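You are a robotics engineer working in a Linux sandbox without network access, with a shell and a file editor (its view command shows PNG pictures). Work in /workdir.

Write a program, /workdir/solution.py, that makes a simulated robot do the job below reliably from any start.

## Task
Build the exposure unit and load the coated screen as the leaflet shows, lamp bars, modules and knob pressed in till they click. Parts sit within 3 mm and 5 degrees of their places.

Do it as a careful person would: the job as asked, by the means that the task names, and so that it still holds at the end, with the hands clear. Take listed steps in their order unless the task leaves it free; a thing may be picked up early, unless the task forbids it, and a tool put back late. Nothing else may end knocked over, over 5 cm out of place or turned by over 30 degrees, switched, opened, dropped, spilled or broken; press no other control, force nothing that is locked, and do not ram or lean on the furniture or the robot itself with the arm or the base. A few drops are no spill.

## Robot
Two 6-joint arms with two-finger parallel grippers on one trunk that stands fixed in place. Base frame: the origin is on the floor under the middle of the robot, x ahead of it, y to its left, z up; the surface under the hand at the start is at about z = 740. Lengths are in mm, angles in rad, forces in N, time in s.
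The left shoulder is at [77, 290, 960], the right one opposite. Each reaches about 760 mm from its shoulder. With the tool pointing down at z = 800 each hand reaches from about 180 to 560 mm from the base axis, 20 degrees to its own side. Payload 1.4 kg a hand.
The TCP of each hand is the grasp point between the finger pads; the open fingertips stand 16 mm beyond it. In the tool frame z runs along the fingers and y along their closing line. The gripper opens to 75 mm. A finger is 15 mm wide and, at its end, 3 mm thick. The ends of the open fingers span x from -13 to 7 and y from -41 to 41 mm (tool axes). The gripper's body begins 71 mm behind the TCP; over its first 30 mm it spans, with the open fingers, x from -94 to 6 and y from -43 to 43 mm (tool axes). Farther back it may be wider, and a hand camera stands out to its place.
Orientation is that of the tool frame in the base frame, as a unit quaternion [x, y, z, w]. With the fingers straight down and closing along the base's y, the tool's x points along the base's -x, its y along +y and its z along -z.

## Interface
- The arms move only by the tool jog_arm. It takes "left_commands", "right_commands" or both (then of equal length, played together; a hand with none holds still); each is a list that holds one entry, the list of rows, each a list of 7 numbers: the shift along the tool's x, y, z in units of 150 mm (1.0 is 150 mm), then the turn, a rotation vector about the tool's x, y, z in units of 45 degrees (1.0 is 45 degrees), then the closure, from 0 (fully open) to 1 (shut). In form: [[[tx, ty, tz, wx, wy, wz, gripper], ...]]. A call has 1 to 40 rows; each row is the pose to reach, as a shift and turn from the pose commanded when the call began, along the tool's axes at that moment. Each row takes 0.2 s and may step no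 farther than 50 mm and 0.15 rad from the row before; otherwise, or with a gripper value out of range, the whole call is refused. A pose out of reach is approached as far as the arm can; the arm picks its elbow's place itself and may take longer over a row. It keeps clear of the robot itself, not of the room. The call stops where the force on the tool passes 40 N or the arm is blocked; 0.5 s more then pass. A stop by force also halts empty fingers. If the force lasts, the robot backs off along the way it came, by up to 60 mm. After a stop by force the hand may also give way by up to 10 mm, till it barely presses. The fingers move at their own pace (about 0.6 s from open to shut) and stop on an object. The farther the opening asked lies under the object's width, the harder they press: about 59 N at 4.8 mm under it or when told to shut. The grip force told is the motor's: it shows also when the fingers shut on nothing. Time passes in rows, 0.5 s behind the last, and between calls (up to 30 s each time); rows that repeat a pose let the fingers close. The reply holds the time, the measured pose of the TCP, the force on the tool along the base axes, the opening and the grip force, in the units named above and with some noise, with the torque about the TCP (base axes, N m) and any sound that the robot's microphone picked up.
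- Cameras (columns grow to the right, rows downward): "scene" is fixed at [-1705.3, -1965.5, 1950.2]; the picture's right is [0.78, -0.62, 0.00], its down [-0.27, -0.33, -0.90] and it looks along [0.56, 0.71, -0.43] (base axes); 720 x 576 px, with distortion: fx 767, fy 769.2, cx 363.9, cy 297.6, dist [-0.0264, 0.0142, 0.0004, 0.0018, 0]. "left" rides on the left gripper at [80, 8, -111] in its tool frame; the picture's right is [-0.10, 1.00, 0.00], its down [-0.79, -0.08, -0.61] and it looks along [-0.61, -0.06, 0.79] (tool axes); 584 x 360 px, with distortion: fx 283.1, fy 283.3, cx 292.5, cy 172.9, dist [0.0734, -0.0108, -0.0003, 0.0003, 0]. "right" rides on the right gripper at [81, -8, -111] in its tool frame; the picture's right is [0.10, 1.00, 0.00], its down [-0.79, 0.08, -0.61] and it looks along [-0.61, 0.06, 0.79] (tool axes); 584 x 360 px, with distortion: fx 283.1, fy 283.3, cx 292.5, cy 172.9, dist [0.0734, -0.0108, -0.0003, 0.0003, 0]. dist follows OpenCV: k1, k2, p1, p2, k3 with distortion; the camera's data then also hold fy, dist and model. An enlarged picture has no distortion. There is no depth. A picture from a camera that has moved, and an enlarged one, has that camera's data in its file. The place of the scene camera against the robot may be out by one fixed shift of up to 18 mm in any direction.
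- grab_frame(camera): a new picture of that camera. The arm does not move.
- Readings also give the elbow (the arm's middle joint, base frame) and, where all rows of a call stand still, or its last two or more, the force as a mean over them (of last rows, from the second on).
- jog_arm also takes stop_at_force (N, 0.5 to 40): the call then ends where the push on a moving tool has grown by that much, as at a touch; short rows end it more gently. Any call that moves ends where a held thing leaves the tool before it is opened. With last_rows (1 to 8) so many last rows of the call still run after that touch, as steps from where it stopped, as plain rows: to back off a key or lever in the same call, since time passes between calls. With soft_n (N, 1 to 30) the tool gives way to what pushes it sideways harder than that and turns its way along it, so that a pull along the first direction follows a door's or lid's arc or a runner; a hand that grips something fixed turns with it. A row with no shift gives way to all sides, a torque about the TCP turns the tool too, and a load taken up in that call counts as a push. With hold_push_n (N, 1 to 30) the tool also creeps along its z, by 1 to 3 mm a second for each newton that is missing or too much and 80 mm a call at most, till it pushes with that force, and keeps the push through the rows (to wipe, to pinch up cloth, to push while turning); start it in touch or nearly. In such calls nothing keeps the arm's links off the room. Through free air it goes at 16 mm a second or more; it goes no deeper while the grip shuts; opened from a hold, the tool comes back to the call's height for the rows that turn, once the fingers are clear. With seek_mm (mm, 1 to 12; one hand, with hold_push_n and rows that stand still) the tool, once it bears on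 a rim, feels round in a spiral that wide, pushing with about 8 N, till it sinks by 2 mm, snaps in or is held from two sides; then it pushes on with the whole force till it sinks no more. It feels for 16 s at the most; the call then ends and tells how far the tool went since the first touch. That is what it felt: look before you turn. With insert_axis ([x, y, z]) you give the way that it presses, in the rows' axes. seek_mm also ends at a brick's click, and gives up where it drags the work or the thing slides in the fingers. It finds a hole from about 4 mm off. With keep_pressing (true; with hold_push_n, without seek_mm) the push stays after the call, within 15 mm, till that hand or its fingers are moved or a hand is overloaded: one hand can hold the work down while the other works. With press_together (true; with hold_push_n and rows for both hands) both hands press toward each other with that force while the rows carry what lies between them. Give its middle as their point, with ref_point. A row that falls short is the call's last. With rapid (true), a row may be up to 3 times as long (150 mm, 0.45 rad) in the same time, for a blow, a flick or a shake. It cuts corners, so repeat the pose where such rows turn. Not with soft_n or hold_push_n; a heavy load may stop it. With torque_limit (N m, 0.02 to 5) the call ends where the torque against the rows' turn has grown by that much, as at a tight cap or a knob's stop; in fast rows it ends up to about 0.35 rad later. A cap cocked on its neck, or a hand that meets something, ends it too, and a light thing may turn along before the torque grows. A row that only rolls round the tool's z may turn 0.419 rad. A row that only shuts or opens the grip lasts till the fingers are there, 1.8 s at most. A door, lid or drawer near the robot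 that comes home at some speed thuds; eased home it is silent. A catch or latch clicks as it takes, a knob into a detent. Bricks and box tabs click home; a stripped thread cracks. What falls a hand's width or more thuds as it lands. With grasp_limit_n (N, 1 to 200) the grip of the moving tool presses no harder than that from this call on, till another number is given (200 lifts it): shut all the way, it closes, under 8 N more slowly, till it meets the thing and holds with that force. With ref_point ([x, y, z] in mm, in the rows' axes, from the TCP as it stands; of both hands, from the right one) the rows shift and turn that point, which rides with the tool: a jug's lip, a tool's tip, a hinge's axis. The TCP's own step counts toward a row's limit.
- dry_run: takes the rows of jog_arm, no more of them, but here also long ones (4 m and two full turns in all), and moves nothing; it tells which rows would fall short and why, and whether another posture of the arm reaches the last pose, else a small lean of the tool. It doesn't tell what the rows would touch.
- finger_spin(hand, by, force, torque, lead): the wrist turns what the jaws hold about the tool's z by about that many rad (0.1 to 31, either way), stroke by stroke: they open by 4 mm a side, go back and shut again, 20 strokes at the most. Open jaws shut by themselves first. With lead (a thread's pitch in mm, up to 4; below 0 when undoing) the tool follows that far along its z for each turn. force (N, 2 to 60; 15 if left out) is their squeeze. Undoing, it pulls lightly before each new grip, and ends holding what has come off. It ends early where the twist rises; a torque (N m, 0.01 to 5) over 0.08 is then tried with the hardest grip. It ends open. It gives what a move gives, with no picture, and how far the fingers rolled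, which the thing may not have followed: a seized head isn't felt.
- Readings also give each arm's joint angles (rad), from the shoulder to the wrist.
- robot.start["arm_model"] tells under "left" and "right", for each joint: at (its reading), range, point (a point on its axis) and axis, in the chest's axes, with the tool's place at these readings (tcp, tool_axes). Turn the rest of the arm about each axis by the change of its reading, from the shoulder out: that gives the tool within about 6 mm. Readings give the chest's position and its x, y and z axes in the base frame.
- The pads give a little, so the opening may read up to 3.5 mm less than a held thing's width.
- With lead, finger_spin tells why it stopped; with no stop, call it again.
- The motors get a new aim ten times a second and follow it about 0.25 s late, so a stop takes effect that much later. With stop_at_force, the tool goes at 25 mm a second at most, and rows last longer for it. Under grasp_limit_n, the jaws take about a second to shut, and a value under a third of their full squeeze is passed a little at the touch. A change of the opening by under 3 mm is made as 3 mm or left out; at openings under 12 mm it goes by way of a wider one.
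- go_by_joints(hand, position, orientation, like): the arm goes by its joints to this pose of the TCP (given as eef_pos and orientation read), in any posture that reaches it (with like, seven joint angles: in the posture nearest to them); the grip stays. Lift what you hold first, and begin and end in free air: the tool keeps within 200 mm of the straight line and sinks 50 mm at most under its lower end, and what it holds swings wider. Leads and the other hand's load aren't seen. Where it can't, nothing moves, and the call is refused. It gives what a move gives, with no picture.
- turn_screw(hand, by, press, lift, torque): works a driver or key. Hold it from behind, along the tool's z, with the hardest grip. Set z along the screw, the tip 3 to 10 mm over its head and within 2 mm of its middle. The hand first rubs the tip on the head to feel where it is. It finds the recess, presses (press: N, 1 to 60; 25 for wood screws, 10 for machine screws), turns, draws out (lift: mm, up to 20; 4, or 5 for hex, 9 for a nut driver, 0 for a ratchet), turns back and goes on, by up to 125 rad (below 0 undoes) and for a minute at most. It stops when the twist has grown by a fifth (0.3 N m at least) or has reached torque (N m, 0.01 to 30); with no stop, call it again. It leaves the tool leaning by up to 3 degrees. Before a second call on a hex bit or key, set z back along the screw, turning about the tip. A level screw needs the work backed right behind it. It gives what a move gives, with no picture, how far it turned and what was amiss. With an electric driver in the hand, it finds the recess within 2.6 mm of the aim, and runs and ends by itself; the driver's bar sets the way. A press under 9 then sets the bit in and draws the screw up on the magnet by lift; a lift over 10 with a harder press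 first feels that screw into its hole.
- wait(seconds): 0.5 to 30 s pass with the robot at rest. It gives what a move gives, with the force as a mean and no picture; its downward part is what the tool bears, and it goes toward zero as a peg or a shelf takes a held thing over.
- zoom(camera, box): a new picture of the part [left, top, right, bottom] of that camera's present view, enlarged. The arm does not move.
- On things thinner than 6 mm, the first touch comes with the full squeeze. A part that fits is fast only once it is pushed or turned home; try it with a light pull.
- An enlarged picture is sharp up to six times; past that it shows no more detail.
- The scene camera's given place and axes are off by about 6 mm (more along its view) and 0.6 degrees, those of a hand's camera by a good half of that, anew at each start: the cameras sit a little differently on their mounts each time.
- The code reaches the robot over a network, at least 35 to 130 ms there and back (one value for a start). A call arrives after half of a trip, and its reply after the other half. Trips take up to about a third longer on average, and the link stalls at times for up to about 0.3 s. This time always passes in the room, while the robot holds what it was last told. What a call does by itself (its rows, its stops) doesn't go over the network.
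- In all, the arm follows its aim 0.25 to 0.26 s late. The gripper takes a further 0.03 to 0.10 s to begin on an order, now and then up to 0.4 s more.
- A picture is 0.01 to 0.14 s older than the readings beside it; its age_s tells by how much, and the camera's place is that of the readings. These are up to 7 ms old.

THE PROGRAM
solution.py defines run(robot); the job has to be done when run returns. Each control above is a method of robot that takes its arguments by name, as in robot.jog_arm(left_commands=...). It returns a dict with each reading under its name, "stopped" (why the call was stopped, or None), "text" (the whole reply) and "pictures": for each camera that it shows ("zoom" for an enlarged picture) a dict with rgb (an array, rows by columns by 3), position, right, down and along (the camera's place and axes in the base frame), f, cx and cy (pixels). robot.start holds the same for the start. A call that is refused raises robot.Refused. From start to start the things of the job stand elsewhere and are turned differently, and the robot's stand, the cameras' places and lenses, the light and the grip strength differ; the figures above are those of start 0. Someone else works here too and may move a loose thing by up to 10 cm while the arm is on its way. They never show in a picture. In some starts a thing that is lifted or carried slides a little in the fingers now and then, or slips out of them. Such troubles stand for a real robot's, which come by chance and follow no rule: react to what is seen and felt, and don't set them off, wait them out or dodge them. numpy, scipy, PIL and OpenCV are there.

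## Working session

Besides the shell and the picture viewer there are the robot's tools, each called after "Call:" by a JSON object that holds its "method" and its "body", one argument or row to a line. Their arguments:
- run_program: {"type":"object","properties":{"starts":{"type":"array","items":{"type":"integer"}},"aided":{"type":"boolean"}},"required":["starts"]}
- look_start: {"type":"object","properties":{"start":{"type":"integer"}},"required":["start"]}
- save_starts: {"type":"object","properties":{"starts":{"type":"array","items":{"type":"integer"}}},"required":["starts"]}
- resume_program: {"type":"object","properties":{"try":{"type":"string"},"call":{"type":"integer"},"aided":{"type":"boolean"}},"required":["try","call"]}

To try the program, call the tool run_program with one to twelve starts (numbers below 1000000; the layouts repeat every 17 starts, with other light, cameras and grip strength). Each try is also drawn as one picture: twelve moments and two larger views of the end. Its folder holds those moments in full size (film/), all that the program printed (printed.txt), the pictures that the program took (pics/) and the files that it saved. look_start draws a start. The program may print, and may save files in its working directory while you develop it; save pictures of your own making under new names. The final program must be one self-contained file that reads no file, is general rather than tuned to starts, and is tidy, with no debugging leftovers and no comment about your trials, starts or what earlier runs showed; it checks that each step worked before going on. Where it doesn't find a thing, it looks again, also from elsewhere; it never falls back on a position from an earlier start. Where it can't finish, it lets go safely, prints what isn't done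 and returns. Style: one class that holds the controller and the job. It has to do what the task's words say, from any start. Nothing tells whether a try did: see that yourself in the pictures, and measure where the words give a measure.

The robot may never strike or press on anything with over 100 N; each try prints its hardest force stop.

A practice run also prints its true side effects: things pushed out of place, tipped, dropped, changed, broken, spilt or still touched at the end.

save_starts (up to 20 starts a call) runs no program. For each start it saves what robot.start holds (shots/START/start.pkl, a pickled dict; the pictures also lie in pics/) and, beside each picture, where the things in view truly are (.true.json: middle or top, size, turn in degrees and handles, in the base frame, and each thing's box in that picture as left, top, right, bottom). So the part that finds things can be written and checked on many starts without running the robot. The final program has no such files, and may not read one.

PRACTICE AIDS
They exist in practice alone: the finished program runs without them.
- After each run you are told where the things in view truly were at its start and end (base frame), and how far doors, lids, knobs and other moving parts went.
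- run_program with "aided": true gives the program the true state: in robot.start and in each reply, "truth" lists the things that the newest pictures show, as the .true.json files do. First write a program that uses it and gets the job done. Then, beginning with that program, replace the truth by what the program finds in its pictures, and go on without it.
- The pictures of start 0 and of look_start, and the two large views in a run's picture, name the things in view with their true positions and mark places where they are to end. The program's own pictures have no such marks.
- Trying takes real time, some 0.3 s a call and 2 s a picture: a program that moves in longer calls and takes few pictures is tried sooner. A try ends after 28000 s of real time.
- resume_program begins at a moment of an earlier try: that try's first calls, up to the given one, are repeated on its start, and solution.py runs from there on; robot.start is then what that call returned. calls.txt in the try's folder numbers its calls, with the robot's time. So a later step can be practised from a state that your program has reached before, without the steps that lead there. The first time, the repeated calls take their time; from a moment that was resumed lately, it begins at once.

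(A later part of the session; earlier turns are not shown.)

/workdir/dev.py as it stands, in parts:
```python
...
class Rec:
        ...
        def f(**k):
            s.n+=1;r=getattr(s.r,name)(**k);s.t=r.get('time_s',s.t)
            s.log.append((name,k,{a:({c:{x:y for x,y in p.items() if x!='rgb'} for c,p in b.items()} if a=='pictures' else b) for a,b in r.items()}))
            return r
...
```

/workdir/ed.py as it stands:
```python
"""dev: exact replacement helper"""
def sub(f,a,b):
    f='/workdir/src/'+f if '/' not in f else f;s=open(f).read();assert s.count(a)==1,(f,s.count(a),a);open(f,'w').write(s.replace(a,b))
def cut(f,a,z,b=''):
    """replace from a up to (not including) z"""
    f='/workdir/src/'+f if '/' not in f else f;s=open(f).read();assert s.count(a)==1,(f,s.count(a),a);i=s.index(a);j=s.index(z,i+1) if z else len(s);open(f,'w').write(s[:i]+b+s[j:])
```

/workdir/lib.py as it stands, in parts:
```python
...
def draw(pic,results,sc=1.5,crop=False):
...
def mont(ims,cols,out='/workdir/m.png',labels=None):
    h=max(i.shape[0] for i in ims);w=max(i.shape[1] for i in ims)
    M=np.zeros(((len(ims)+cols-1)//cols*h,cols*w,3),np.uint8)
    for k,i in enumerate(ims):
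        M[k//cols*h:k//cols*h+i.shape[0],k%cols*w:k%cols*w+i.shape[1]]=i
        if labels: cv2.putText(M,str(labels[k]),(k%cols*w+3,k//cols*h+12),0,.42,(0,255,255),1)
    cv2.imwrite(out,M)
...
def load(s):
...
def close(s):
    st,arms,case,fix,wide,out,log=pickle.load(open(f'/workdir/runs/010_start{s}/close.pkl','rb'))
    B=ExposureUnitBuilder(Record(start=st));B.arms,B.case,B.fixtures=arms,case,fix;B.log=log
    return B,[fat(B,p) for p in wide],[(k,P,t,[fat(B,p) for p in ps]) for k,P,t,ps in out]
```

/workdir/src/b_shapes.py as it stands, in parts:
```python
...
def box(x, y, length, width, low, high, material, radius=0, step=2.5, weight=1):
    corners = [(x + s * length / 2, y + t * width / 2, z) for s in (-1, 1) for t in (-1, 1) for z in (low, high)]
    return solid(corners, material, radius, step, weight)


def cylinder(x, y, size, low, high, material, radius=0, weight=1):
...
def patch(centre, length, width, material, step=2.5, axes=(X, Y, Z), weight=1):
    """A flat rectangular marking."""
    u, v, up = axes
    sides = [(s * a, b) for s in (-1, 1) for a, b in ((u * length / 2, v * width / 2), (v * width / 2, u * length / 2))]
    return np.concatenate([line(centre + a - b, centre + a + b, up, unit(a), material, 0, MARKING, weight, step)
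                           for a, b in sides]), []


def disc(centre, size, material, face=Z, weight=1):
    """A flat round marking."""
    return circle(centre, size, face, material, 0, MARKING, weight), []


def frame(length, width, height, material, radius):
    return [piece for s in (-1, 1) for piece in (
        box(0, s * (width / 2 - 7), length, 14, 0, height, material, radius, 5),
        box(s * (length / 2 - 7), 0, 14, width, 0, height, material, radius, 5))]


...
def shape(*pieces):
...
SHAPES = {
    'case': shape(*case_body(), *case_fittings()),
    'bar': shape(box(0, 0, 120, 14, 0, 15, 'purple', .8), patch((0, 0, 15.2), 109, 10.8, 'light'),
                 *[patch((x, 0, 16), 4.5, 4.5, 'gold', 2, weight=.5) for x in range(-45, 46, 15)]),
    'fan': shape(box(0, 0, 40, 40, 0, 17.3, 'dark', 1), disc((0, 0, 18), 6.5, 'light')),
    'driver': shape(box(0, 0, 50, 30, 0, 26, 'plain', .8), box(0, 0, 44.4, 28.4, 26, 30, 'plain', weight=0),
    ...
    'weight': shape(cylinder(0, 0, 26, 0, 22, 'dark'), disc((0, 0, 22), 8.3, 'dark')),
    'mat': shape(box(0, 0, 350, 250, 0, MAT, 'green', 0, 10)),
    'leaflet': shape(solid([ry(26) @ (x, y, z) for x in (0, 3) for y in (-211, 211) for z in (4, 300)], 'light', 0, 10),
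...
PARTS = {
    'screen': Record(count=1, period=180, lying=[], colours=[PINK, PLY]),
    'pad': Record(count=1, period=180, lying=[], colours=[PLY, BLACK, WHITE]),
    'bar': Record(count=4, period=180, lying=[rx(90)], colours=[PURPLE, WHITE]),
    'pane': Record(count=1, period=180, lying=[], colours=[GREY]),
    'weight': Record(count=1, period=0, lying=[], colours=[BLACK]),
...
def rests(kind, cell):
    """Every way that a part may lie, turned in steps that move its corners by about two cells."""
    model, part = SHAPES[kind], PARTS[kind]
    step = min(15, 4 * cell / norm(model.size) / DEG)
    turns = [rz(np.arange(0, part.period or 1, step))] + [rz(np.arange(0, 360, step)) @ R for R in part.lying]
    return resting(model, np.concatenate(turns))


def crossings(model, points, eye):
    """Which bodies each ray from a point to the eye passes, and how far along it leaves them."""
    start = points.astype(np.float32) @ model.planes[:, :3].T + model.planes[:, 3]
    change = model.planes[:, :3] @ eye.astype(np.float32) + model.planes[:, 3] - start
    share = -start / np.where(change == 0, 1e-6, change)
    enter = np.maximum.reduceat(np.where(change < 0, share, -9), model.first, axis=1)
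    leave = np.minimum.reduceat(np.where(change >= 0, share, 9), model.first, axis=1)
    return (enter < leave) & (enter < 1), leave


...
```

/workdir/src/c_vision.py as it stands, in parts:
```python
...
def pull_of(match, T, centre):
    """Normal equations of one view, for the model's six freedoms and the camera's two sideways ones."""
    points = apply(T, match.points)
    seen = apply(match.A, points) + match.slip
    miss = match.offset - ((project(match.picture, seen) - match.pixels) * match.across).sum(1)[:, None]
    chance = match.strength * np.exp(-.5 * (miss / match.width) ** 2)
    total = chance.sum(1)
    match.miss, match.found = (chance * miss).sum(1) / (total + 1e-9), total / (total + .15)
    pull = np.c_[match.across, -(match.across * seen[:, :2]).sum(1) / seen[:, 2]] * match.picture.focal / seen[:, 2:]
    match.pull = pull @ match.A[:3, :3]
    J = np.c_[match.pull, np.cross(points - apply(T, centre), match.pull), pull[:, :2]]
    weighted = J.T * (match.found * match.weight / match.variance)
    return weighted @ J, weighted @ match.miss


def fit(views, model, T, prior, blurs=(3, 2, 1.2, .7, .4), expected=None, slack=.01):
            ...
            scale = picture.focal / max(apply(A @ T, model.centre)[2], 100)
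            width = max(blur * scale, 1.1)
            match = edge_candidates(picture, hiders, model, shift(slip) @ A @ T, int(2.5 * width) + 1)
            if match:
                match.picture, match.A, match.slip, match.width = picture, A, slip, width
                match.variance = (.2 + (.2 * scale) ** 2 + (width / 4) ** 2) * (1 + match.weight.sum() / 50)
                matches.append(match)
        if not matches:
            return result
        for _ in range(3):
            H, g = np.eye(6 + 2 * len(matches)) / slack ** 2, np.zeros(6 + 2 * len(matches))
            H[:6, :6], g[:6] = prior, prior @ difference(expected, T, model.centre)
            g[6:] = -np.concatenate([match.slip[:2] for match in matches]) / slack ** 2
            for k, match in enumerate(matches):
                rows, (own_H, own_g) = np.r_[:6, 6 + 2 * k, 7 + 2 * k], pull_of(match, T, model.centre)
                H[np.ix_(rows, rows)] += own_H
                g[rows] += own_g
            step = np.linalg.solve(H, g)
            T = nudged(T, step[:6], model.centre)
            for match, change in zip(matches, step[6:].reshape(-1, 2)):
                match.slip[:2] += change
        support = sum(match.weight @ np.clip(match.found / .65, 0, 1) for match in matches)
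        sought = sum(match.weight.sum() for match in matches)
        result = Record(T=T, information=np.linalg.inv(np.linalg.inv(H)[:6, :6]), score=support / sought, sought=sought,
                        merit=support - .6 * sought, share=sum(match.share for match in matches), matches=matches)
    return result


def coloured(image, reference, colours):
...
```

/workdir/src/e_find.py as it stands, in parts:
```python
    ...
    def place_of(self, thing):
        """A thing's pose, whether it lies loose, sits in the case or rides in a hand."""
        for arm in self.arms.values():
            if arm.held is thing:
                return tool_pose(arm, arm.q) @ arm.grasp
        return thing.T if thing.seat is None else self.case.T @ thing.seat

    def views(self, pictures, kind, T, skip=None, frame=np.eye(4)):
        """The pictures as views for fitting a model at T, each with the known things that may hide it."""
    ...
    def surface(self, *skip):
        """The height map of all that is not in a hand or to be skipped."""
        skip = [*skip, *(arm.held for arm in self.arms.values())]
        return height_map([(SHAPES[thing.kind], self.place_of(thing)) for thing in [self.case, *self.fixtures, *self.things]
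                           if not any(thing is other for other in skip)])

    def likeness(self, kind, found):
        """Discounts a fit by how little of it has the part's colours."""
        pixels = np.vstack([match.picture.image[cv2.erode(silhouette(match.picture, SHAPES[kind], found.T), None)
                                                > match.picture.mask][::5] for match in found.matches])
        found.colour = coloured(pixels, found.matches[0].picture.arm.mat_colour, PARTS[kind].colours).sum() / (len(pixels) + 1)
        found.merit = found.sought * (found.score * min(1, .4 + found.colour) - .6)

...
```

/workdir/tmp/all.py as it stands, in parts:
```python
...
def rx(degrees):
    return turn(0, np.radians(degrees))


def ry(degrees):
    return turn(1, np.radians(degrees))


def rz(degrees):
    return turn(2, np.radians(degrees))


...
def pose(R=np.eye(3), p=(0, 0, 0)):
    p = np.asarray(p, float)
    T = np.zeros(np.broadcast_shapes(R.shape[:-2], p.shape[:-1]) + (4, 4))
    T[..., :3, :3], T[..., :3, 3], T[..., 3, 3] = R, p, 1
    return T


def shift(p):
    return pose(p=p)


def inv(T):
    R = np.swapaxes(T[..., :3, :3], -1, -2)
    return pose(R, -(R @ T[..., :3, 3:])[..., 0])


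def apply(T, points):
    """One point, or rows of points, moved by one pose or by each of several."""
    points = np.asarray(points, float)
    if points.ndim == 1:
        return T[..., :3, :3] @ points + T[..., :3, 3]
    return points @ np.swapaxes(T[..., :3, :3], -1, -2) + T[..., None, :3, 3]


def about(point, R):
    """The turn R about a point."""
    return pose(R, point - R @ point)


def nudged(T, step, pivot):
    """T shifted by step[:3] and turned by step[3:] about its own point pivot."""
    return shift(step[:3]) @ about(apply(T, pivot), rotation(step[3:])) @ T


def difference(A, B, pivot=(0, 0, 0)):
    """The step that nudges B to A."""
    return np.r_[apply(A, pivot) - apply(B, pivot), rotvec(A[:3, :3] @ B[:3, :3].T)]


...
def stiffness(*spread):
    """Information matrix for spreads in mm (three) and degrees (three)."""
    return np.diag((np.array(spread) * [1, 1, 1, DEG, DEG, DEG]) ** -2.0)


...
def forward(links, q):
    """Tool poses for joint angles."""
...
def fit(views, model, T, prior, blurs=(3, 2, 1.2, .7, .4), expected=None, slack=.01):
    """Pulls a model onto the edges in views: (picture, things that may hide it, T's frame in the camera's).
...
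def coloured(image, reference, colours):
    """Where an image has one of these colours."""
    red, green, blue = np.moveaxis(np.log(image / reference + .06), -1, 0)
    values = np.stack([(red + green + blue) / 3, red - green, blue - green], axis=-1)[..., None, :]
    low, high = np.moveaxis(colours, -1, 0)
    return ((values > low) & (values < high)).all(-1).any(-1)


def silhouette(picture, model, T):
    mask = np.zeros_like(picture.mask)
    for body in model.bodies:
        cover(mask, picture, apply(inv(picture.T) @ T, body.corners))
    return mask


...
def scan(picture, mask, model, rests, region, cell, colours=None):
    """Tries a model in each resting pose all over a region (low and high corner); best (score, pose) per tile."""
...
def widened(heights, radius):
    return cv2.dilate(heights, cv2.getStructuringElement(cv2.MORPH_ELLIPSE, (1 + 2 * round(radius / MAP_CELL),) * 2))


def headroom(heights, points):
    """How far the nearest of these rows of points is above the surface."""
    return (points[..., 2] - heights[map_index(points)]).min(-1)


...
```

```bash
cd /workdir; cat > t8.py <<'E'
from lib import *
o,arm=pickle.load(open('runs/014_start16/lag.pkl','rb'));q0=o[0][1];p0=forward(arm.links,q0)[:3,3]
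for tag in('still','wait','same','slow','dither'):
    P=np.array([x[4]-p0 for x in o if x[0]==tag]);Q=np.array([x[3]-q0 for x in o if x[0]==tag])*1e3;print(tag,P.mean(0),P.std(0),Q.mean(0),Q.std(0))
for j in range(5):
    print(j,' '.join('%3d'%round((x[1]-q0)[j]*1e3) for x in o if x[0]==j));print(' ',' '.join('%3d'%round((x[3]-q0)[j]*1e3) for x in o if x[0]==j))
E
python3 t8.py
```

```text
still [-1.94 -0.28  1.2 ] [0.05 0.05 0.  ] [-3.85 -4.61  2.61  3.94  3.19  6.91] [0. 0. 0. 0. 0. 0.]
wait [-1.8 -0.2  1.2] [0.05 0.05 0.  ] [-3.18 -4.61  2.61  3.94  3.19  6.91] [0.94 0.   0.   0.   0.   0.  ]
same [ 0.22 -1.24  2.9 ] [0.46 0.39 0.75] [-0.6  -5.36 -3.02  3.32 -5.81 -3.21] [0.97 1.71 1.65 2.18 1.94 1.17]
slow [ 0.03 -1.46  2.4 ] [0.46 0.18 0.86] [-1.1  -5.11 -0.39  0.44 -6.06 -3.71] [0.97 1.94 1.73 1.22 0.97 1.73]
dither [-0.11  0.25  0.13] [0.31 0.56 0.92] [ 0.65  0.02 -0.77  1.07 -0.81 -1.46] [1.32 1.41 3.04 3.62 1.41 1.11]
0   0   1   2   3   4   5   6   7   8   7   6   5   4   3   2   1   0  -1  -2  -3  -4  -5  -6  -7  -8  -7  -6  -5  -4  -3  -2  -1   0
    2   2   2   3   3   3   3   5   5   5   3   5   3   3   3   3   2   2   2   0   0   0  -4  -4  -4  -4  -4  -2  -2  -2   2   0   0
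1   0   2   5   7  10  12  14  17  19  17  14  12  10   7   5   2   0  -2  -5  -7 -10 -12 -14 -17 -19 -17 -14 -12 -10  -7  -5  -2   0
    0   0   0   0   5   5   5  16  14  16  14  14  14  14  10  10  10   9   5   2  -5  -3  -7  -7  -7  -7  -7  -9  -7  -7  -7  -7  -7
2   0   2   4   6   8  10  13  15  17  15  13  10   8   6   4   2   0  -2  -4  -6  -8 -11 -13 -15 -17 -15 -13 -11  -8  -6  -4  -2   0
    3   3   1   3   7  12  15  15  17  15  12   8   8   8   3   1  -2  -4  -4  -4 -13 -13 -16 -16 -16 -16 -16 -13 -11  -6  -6  -2   5
3   0   2   4   6   8  10  13  15  17  15  13  10   8   6   4   2   0  -2  -4  -6  -8 -10 -13 -15 -17 -15 -13 -10  -8  -6  -4  -2   0
   -3  -3  -3   6   6   6   6   6  14  14  13  13  13  13   2   4   4   4  -5  -5  -5  -5  -5 -10 -10 -12 -12 -12 -14 -12 -12 -12 -12
4   0   2   3   4   6   8   9  10  12  10   9   8   6   4   3   2   0  -2  -3  -4  -6  -8  -9 -10 -12 -10  -9  -8  -6  -4  -3  -2   0
    0   0   0   0   0   5   5   5   5   5   5   5   5   5   5   5   5   5  -4  -4  -4  -4  -4  -4 -12 -12 -12 -12 -12  -9  -9  -9   0
```

```bash
cd /workdir
python3 - <<'E'
from ed import *
cut('b_shapes.py',"    'bar': shape(box","    'mat': shape",'''    'bar': shape(box(0, 0, 120, 14, 0, 14.5, 'purple', .2), patch((0, 0, 15.4), 108.7, 10.75, 'light'),
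                 *[patch((x, 0, 15.6), 4.75, 4.75, 'gold', 2, weight=.5) for x in range(-45, 46, 15)]),
    'fan': shape(box(0, 0, 40, 40, 0, 18, 'dark', 1.1), disc((0, 0, 18), 6.45, 'light')),
    'driver': shape(box(0, 0, 50, 30, 0, 25.2, 'plain', .6), patch((0, 0, 25.2), 49.6, 29.6, 'light'),
                    *[box(7 * k, 0, 1.6, 28, 25.2, 30, 'plain', weight=0) for k in range(-3, 4)],
                    *[patch((7 * k, 0, 30), 1.6, 28, 'plain', 5, weight=.5) for k in range(-3, 4)],
                    *[patch((0, 15 * s, 13), 41, 10, 'light', axes=(X, Z, s * Y), weight=.5) for s in (-1, 1)]),
    'knob': shape(cylinder(0, 0, 10.9, 0, 13.15, 'plain'), cylinder(0, 0, 10.16, 13.15, 18, 'plain', .7),
                  disc((0, 0, 18), 9.9, 'light'), disc((0, 0, 0), 3.2, 'dark', -Z)),
    'switch': shape(box(0, 0, 24, 24, 0, 20, 'red', 1.1), cylinder(0, 0, 7.9, 20, 22.6, 'plain', .1)),
    'post': shape(cylinder(0, 0, 8, 0, 55.7, 'dark'), cylinder(0, 0, 3, 55.7, 63, 'steel', .7)),
    'pane': shape(*frame(186, 156, 12, 'plain', .5),
                  *[disc((x, y, 12), 3.8, 'dark') for x in (-86, 86) for y in (-71, 71)]),
    'screen': shape(*frame(154, 124, 18, 'plain', 1.5), box(0, 0, 150, 120, 0, .8, 'purple', weight=0),
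                    patch((0, 0, .8), 126, 96, 'purple', 5)),
    'pad': shape(box(0, 0, 120, 90, 0, 16.2, 'dark', 0, 5), box(0, 0, 120, 90, 16.2, 20.7, 'plain', .7, 5),
                 cylinder(0, 0, 7.3, 20.7, 62, 'steel', 1.5)),
    'weight': shape(cylinder(0, 0, 26, 0, 22, 'dark'), disc((0, 0, 22), 8.3, 'dark')),
''')
sub('b_shapes.py',"def crossings(",'''def turnovers(model):
    """The ways in which a part can be put on another face and still fill about the same room."""
    turns = [rx(90), rx(-90), rx(180), ry(90), ry(-90)]
    return [about(model.centre, R) for R in turns if np.abs(np.abs(R @ model.size) - model.size).max() < 6]


def crossings(''')
cut('e_find.py',"    def likeness(",None,'''    def judge(self, pictures, kind, T, ground, skip=None, blurs=(6, 4, 2.5, 1.5, .8, .5)):
        """Fits a loose part from a guess; the merit drops unless it has the part's colours and rests on the ground."""
        model = SHAPES[kind]
        found = fit(self.views(pictures, kind, T, skip), model, T, stiffness(10, 10, 3, 8, 8, 15), blurs, slack=.8)
        placed = apply(found.T, model.edges['point'])
        if not found.matches or headroom(ground.low, placed) < -7 or headroom(ground.high, placed) > 7:
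            found.score, found.merit = 0, -1e3
            return found
        pixels = np.vstack([match.picture.image[cv2.erode(silhouette(match.picture, model, found.T), None)
                                                > match.picture.mask][::5] for match in found.matches])
        found.colour = coloured(pixels, pictures[0].arm.mat_colour, PARTS[kind].colours).sum() / (len(pixels) + 1)
        found.score *= min(1, .4 + found.colour) * (.97 + .03 * found.T[2, 2])
        found.merit = found.sought * (found.score - .6)
        return found

    def ground(self, skip):
        heights = self.surface(skip)
        return Record(heights=heights, low=-widened(-heights, 4), high=widened(heights, 4))

    def search(self, pictures, kind, region, skip=None):
        """Fits of a kind of part anywhere in a region, the likeliest first and none on top of another."""
        model, part, ground = SHAPES[kind], PARTS[kind], self.ground(skip)
        cell, points = 3.5 if model.size[1] > 80 else 2, model.edges['point']
        guesses = []
        for picture in pictures:
            mask = picture.mask + sum(silhouette(picture, SHAPES[thing.kind], self.place_of(thing))
                                      for thing in self.things if thing is not skip)
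            for score, T in scan(picture, mask, model, rests(kind, cell), region, cell, part.colours)[:2 + 2 * part.count]:
                ray = picture.T[:3, 3] - apply(T, model.centre)
                raised = shift(np.arange(-6, 100, 3)[:, None] * ray / ray[2]) @ T
                guesses.append((score, raised[np.argmax(headroom(ground.heights, apply(raised, points)) > -4)]))
        guesses.sort(key=lambda guess: -guess[0])
        fits = [self.judge(pictures, kind, T, ground, skip) for _, T in guesses[:8 + 8 * part.count]]
        kept = []
        for found in sorted(fits, key=lambda found: -found.merit):
            if found.score > .4 and all(norm(difference(found.T, other.T, model.centre)[:3]) > 22 for other in kept):
                kept.append(found)
        return kept

    def identify(self, pictures, kind, T, skip=None):
        """The best fit near a guess, among all the ways that the part may lie there."""
        model, ground = SHAPES[kind], self.ground(skip)
        region = apply(T, model.centre)[:2] + np.array([[-25], [25]])
        fits = [self.judge(pictures, kind, T, ground, skip), *self.search(pictures, kind, region, skip)]
        T = max(fits, key=lambda found: found.merit).T
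        fits += [self.judge(pictures, kind, T @ over, ground, skip, (2.5, 1.5, 1, .7, .5)) for over in turnovers(model)]
        return max(fits, key=lambda found: found.sought * (found.score - .72))

''')
E
cat > t9.py <<'E'
from lib import *
ims=[];lab=[];rng=np.random.default_rng(0)
for s in map(int,sys.argv[2:]):
    B,W,O=close(s);o=[]
    for k,c,t,ps in O:
        t0=time.time();M=SHAPES[k];f=B.identify(ps,k,pose(rz(t['yaw'] if t else 0),c-M.centre+rng.normal(0,[3,3,1])))
        o.append('%s %.2f T%d:%d e%.0f'%(k,f.score,np.degrees(np.arccos(min(1,f.T[2,2]))),t['tilt'] if t else -1,norm(apply(f.T,M.centre)-c)))
        if f.matches and(k=='knob' or t['tilt']>60 and k!='post' or f.score<.8):
            for m in f.matches: ims.append(draw(m.picture,[f],2,170));lab.append(f'{s} {k}')
    print(s,' | '.join(o))
mont(ims,9,sys.argv[1],lab)
E
(time python3 t9.py m.png 0 5 6 >tmp/o1 2>&1)& python3 t9.py m2.png 8 13 16 > tmp/o2 2>&1; wait; cat tmp/o1 tmp/o2; python3 -c "
import cv2,numpy as np
a,b=cv2.imread('m.png'),cv2.imread('m2.png');cv2.imwrite('m.png',np.vstack([a,b]))"
```

```text
0 knob 0.96 T26:-1 e3 | fan 0.86 T13:17 e4 | bar 0.74 T1:0 e3 | bar 0.78 T0:0 e2 | weight 0.94 T0:0 e3 | bar 0.83 T4:0 e44 | bar 0.82 T1:0 e1 | switch 0.97 T0:0 e4 | pad 0.95 T0:0 e3 | driver 0.79 T15:16 e4 | post 0.98 T0:0 e1 | post 0.92 T90:90 e2 | screen 0.95 T0:0 e2 | post 0.94 T0:0 e1 | post 0.59 T168:51 e5 | pane 0.96 T0:0 e2
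5 bar 0.92 T102:90 e7 | bar 0.76 T1:0 e4 | fan 0.96 T14:18 e7 | bar 0.88 T0:0 e73 | knob 0.56 T23:90 e8 | bar 0.88 T0:0 e4 | switch 0.97 T0:0 e7 | pad 0.95 T0:0 e5 | weight 0.86 T19:20 e6 | driver 0.92 T18:19 e6 | screen 0.99 T0:0 e5 | post 0.89 T0:0 e4 | post 0.97 T0:0 e4 | post 0.98 T0:0 e3 | pane 0.96 T0:0 e6 | post 0.98 T0:0 e2
6 bar 0.89 T0:0 e1 | switch 0.99 T0:0 e4 | bar 0.87 T0:0 e2 | fan 1.00 T1:0 e3 | bar 0.92 T0:0 e2 | driver 0.96 T0:0 e3 | bar 0.87 T2:0 e2 | knob 1.00 T2:-1 e11 | weight 0.96 T0:0 e4 | pad 0.92 T0:0 e3 | post 0.94 T0:0 e5 | post 0.96 T0:0 e3 | screen 0.99 T0:0 e3 | post 0.88 T36:37 e3 | post 0.91 T51:52 e3 | pane 0.98 T0:0 e3
8 knob 0.88 T14:-1 e2 | bar 0.93 T0:0 e1 | weight 0.92 T0:0 e4 | driver 0.91 T4:0 e3 | bar 0.92 T0:0 e1 | bar 0.91 T2:0 e1 | switch 0.99 T0:0 e3 | bar 0.88 T5:0 e2 | pad 1.00 T0:0 e3 | fan 1.00 T2:0 e2 | post 0.96 T0:0 e0 | post 0.99 T0:0 e2 | screen 0.96 T0:0 e2 | post 0.97 T0:0 e3 | post 0.96 T0:0 e2 | pane 0.93 T0:0 e3
13 knob 1.00 T1:-1 e4 | driver 0.95 T1:0 e2 | switch 0.96 T90:90 e4 | bar 0.86 T0:0 e2 | fan 0.97 T1:0 e5 | bar 0.92 T0:0 e3 | bar 0.89 T0:0 e1 | bar 0.94 T1:0 e2 | weight 0.93 T17:18 e4 | pad 0.95 T7:8 e4 | post 0.90 T90:90 e2 | screen 0.99 T0:0 e3 | post 0.98 T0:0 e3 | post 0.96 T0:0 e2 | pane 0.97 T0:0 e4 | post 0.99 T0:0 e2
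16 bar 0.94 T1:0 e1 | knob 0.89 T0:-1 e4 | bar 0.86 T0:0 e2 | weight 0.91 T0:0 e3 | bar 0.84 T3:0 e44 | bar 0.91 T3:0 e1 | driver 0.76 T1:0 e2 | switch 0.96 T89:90 e3 | pad 0.99 T0:0 e2 | fan 0.83 T5:14 e3 | screen 0.92 T0:0 e4 | post 0.97 T0:0 e2 | post 0.93 T0:0 e2 | post 0.95 T0:0 e2 | post 0.92 T0:0 e1 | pane 0.97 T0:0 e5
real	0m14.166s
user	0m13.529s
sys	0m0.558s
```

View /workdir/m.png

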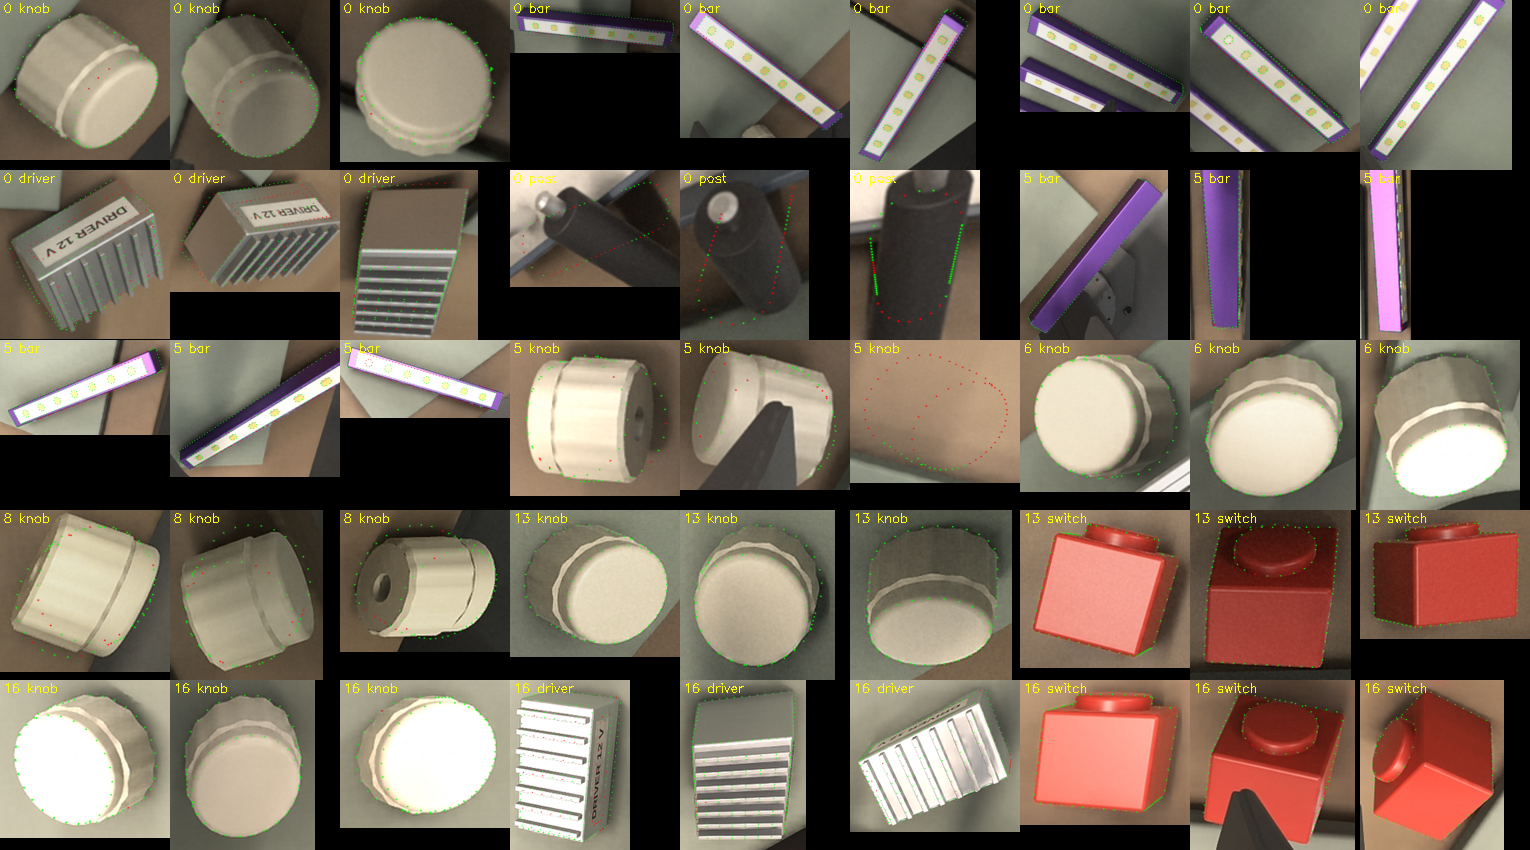

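```bash
cd /workdir; python3 - <<'E'
from ed import *
sub('c_vision.py',"""    match.miss, match.found = (chance * miss).sum(1) / (total + 1e-9), total / (total + .15)
""","""    match.miss, match.found, match.crisp = (chance * miss).sum(1) / (total + 1e-9), total / (total + .15), chance.max(1)
""")
cut('c_vision.py',"        support = sum(","    return result\n\n\ndef coloured",'''        sought = sum(match.weight.sum() for match in matches)
        result = Record(T=T, information=np.linalg.inv(np.linalg.inv(H)[:6, :6]), matches=matches,
                        score=sum(match.weight @ np.clip(match.crisp / .25, 0, 1) for match in matches) / sought,
                        merit=sum(match.weight @ match.crisp for match in matches) - .25 * sought, sought=sought,
                        share=sum(match.share for match in matches))
''')
sub('e_find.py',"""        found.score *= min(1, .4 + found.colour) * (.97 + .03 * found.T[2, 2])
        found.merit = found.sought * (found.score - .6)
""","""        doubt = max(0, .6 - found.colour) + .015 * (1 - found.T[2, 2])
        found.score, found.merit = found.score * (1 - doubt), found.merit - .5 * doubt * found.sought
""")
cut('e_find.py',"        T = max(fits, key=lambda found: found.merit).T",None,'''        T = max(fits, key=lambda found: found.merit).T
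        if norm(model.size) < 75:
            middle = apply(T, model.centre)
            fits += [self.judge(pictures, kind, shift(middle - apply(rest, model.centre)) @ rest, ground, skip)
                     for rest in rests(kind, 9)[::3]]
        chance = np.random.default_rng(0)
        for _ in range(2):
            T = max(fits, key=lambda found: found.merit).T
            guesses = [T @ over for over in turnovers(model)]
            guesses += [nudged(T, step, model.centre) for step in chance.normal(0, [2] * 3 + [6 / norm(model.size)] * 3, (5, 6))]
            fits += [self.judge(pictures, kind, guess, ground, skip, (2, 1.4, 1, .7, .5, .4)) for guess in guesses]
        return max(fits, key=lambda found: found.merit)

''')
sub('e_find.py',"(6, 4, 2.5, 1.5, .8, .5)","(6, 4, 2.5, 1.5, .8, .4)")
sub('./t9.py',"or f.score<.8)","or f.score<.6 or k=='driver' or abs(np.degrees(np.arccos(min(1,f.T[2,2])))-t['tilt'])>6)")
sub('./t9.py',"o.append('%s %.2f T%d:%d e%.0f'%(k,f.score,","o.append('%s %.2f/%.2f T%d:%d e%.0f'%(k,f.score,f.merit/(f.sought+1e-9)+.25,")
E
cat > both.sh <<'E'
#!/bin/bash
# both.sh script "args1" "args2": runs on two cores, stacks montages
(python3 $1 m.png $2 >tmp/o1 2>&1)& python3 $1 m2.png $3 > tmp/o2 2>&1; wait; cat tmp/o1 tmp/o2; python3 -c "
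import cv2,numpy as np
a,b=cv2.imread('m.png'),cv2.imread('m2.png');w=max(a.shape[1],b.shape[1]);cv2.imwrite('m.png',np.vstack([np.pad(i,((0,0),(0,w-i.shape[1]),(0,0))) for i in(a,b)]))"
E
chmod +x both.sh; time ./both.sh t9.py "0 5 6" "8 13 16"
```

```text
0 knob 0.98/0.78 T28:-1 e3 | fan 0.80/0.60 T15:17 e4 | bar 0.76/0.58 T1:0 e3 | bar 0.78/0.67 T0:0 e2 | weight 0.93/0.77 T0:0 e3 | bar 0.83/0.71 T4:0 e44 | bar 0.83/0.65 T1:0 e1 | switch 0.96/0.79 T0:0 e4 | pad 0.94/0.70 T0:0 e3 | driver 0.90/0.69 T16:16 e4 | post 0.95/0.72 T0:0 e1 | post 0.91/0.67 T90:90 e2 | screen 0.94/0.75 T0:0 e2 | post 0.90/0.73 T0:0 e1 | post 0.83/0.58 T51:51 e1 | pane 0.94/0.67 T0:0 e2
5 bar 0.80/0.65 T77:90 e7 | bar 0.75/0.58 T1:0 e4 | fan 0.90/0.68 T15:18 e7 | bar 0.90/0.77 T0:0 e73 | knob 0.49/0.29 T23:90 e7 | bar 0.88/0.78 T0:0 e4 | switch 0.95/0.82 T0:0 e7 | pad 0.95/0.79 T0:0 e5 | weight 0.82/0.69 T19:20 e6 | driver 0.89/0.65 T18:19 e6 | screen 0.99/0.78 T0:0 e5 | post 0.93/0.73 T0:0 e3 | post 0.95/0.78 T0:0 e4 | post 0.95/0.76 T0:0 e3 | pane 0.94/0.67 T0:0 e6 | post 0.98/0.81 T0:0 e2
6 bar 0.89/0.74 T0:0 e1 | switch 0.98/0.82 T0:0 e4 | bar 0.86/0.69 T0:0 e2 | fan 0.98/0.79 T0:0 e3 | bar 0.91/0.77 T0:0 e2 | driver 0.94/0.70 T0:0 e3 | bar 0.89/0.74 T2:0 e2 | knob 0.98/0.81 T1:-1 e11 | weight 0.95/0.84 T0:0 e4 | pad 0.90/0.74 T0:0 e3 | post 0.93/0.68 T0:0 e5 | post 0.91/0.64 T0:0 e4 | screen 0.99/0.78 T0:0 e3 | post 0.85/0.67 T36:37 e3 | post 0.91/0.70 T51:52 e3 | pane 0.97/0.73 T0:0 e3
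8 knob 0.92/0.75 T87:-1 e2 | bar 0.89/0.73 T0:0 e2 | weight 0.92/0.77 T0:0 e4 | driver 0.94/0.70 T0:0 e1 | bar 0.91/0.70 T0:0 e1 | bar 0.94/0.75 T2:0 e43 | switch 0.98/0.83 T0:0 e3 | bar 0.91/0.70 T3:0 e1 | pad 1.00/0.82 T0:0 e3 | fan 0.99/0.82 T2:0 e3 | post 0.94/0.75 T0:0 e0 | post 0.97/0.79 T0:0 e2 | screen 0.95/0.74 T0:0 e2 | post 0.92/0.68 T0:0 e2 | post 0.96/0.80 T0:0 e3 | pane 0.89/0.63 T0:0 e3
13 knob 0.99/0.79 T0:-1 e4 | driver 0.93/0.70 T0:0 e2 | switch 0.97/0.82 T89:90 e5 | bar 0.85/0.69 T0:0 e2 | fan 0.97/0.79 T0:0 e5 | bar 0.91/0.78 T0:0 e3 | bar 0.89/0.71 T0:0 e1 | bar 0.95/0.74 T0:0 e3 | weight 0.93/0.82 T17:18 e4 | pad 0.94/0.79 T7:8 e4 | post 0.86/0.59 T90:90 e2 | screen 0.99/0.83 T0:0 e3 | post 0.96/0.79 T0:0 e3 | post 0.94/0.72 T0:0 e2 | pane 0.95/0.69 T0:0 e4 | post 0.96/0.79 T0:0 e2
16 bar 0.94/0.78 T0:0 e1 | knob 0.89/0.75 T1:-1 e4 | bar 0.88/0.73 T0:0 e2 | weight 0.91/0.82 T0:0 e3 | bar 0.87/0.71 T0:0 e2 | bar 0.90/0.70 T3:0 e1 | driver 0.73/0.61 T0:0 e3 | switch 0.96/0.82 T89:90 e3 | pad 0.99/0.82 T0:0 e2 | fan 0.78/0.59 T10:14 e3 | screen 0.91/0.70 T0:0 e4 | post 0.95/0.77 T0:0 e2 | post 0.89/0.68 T0:0 e1 | post 0.94/0.69 T0:0 e2 | post 0.88/0.71 T0:0 e1 | pane 0.92/0.68 T0:0 e5
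real	1m2.450s
user	1m58.287s
sys	0m1.665s
```

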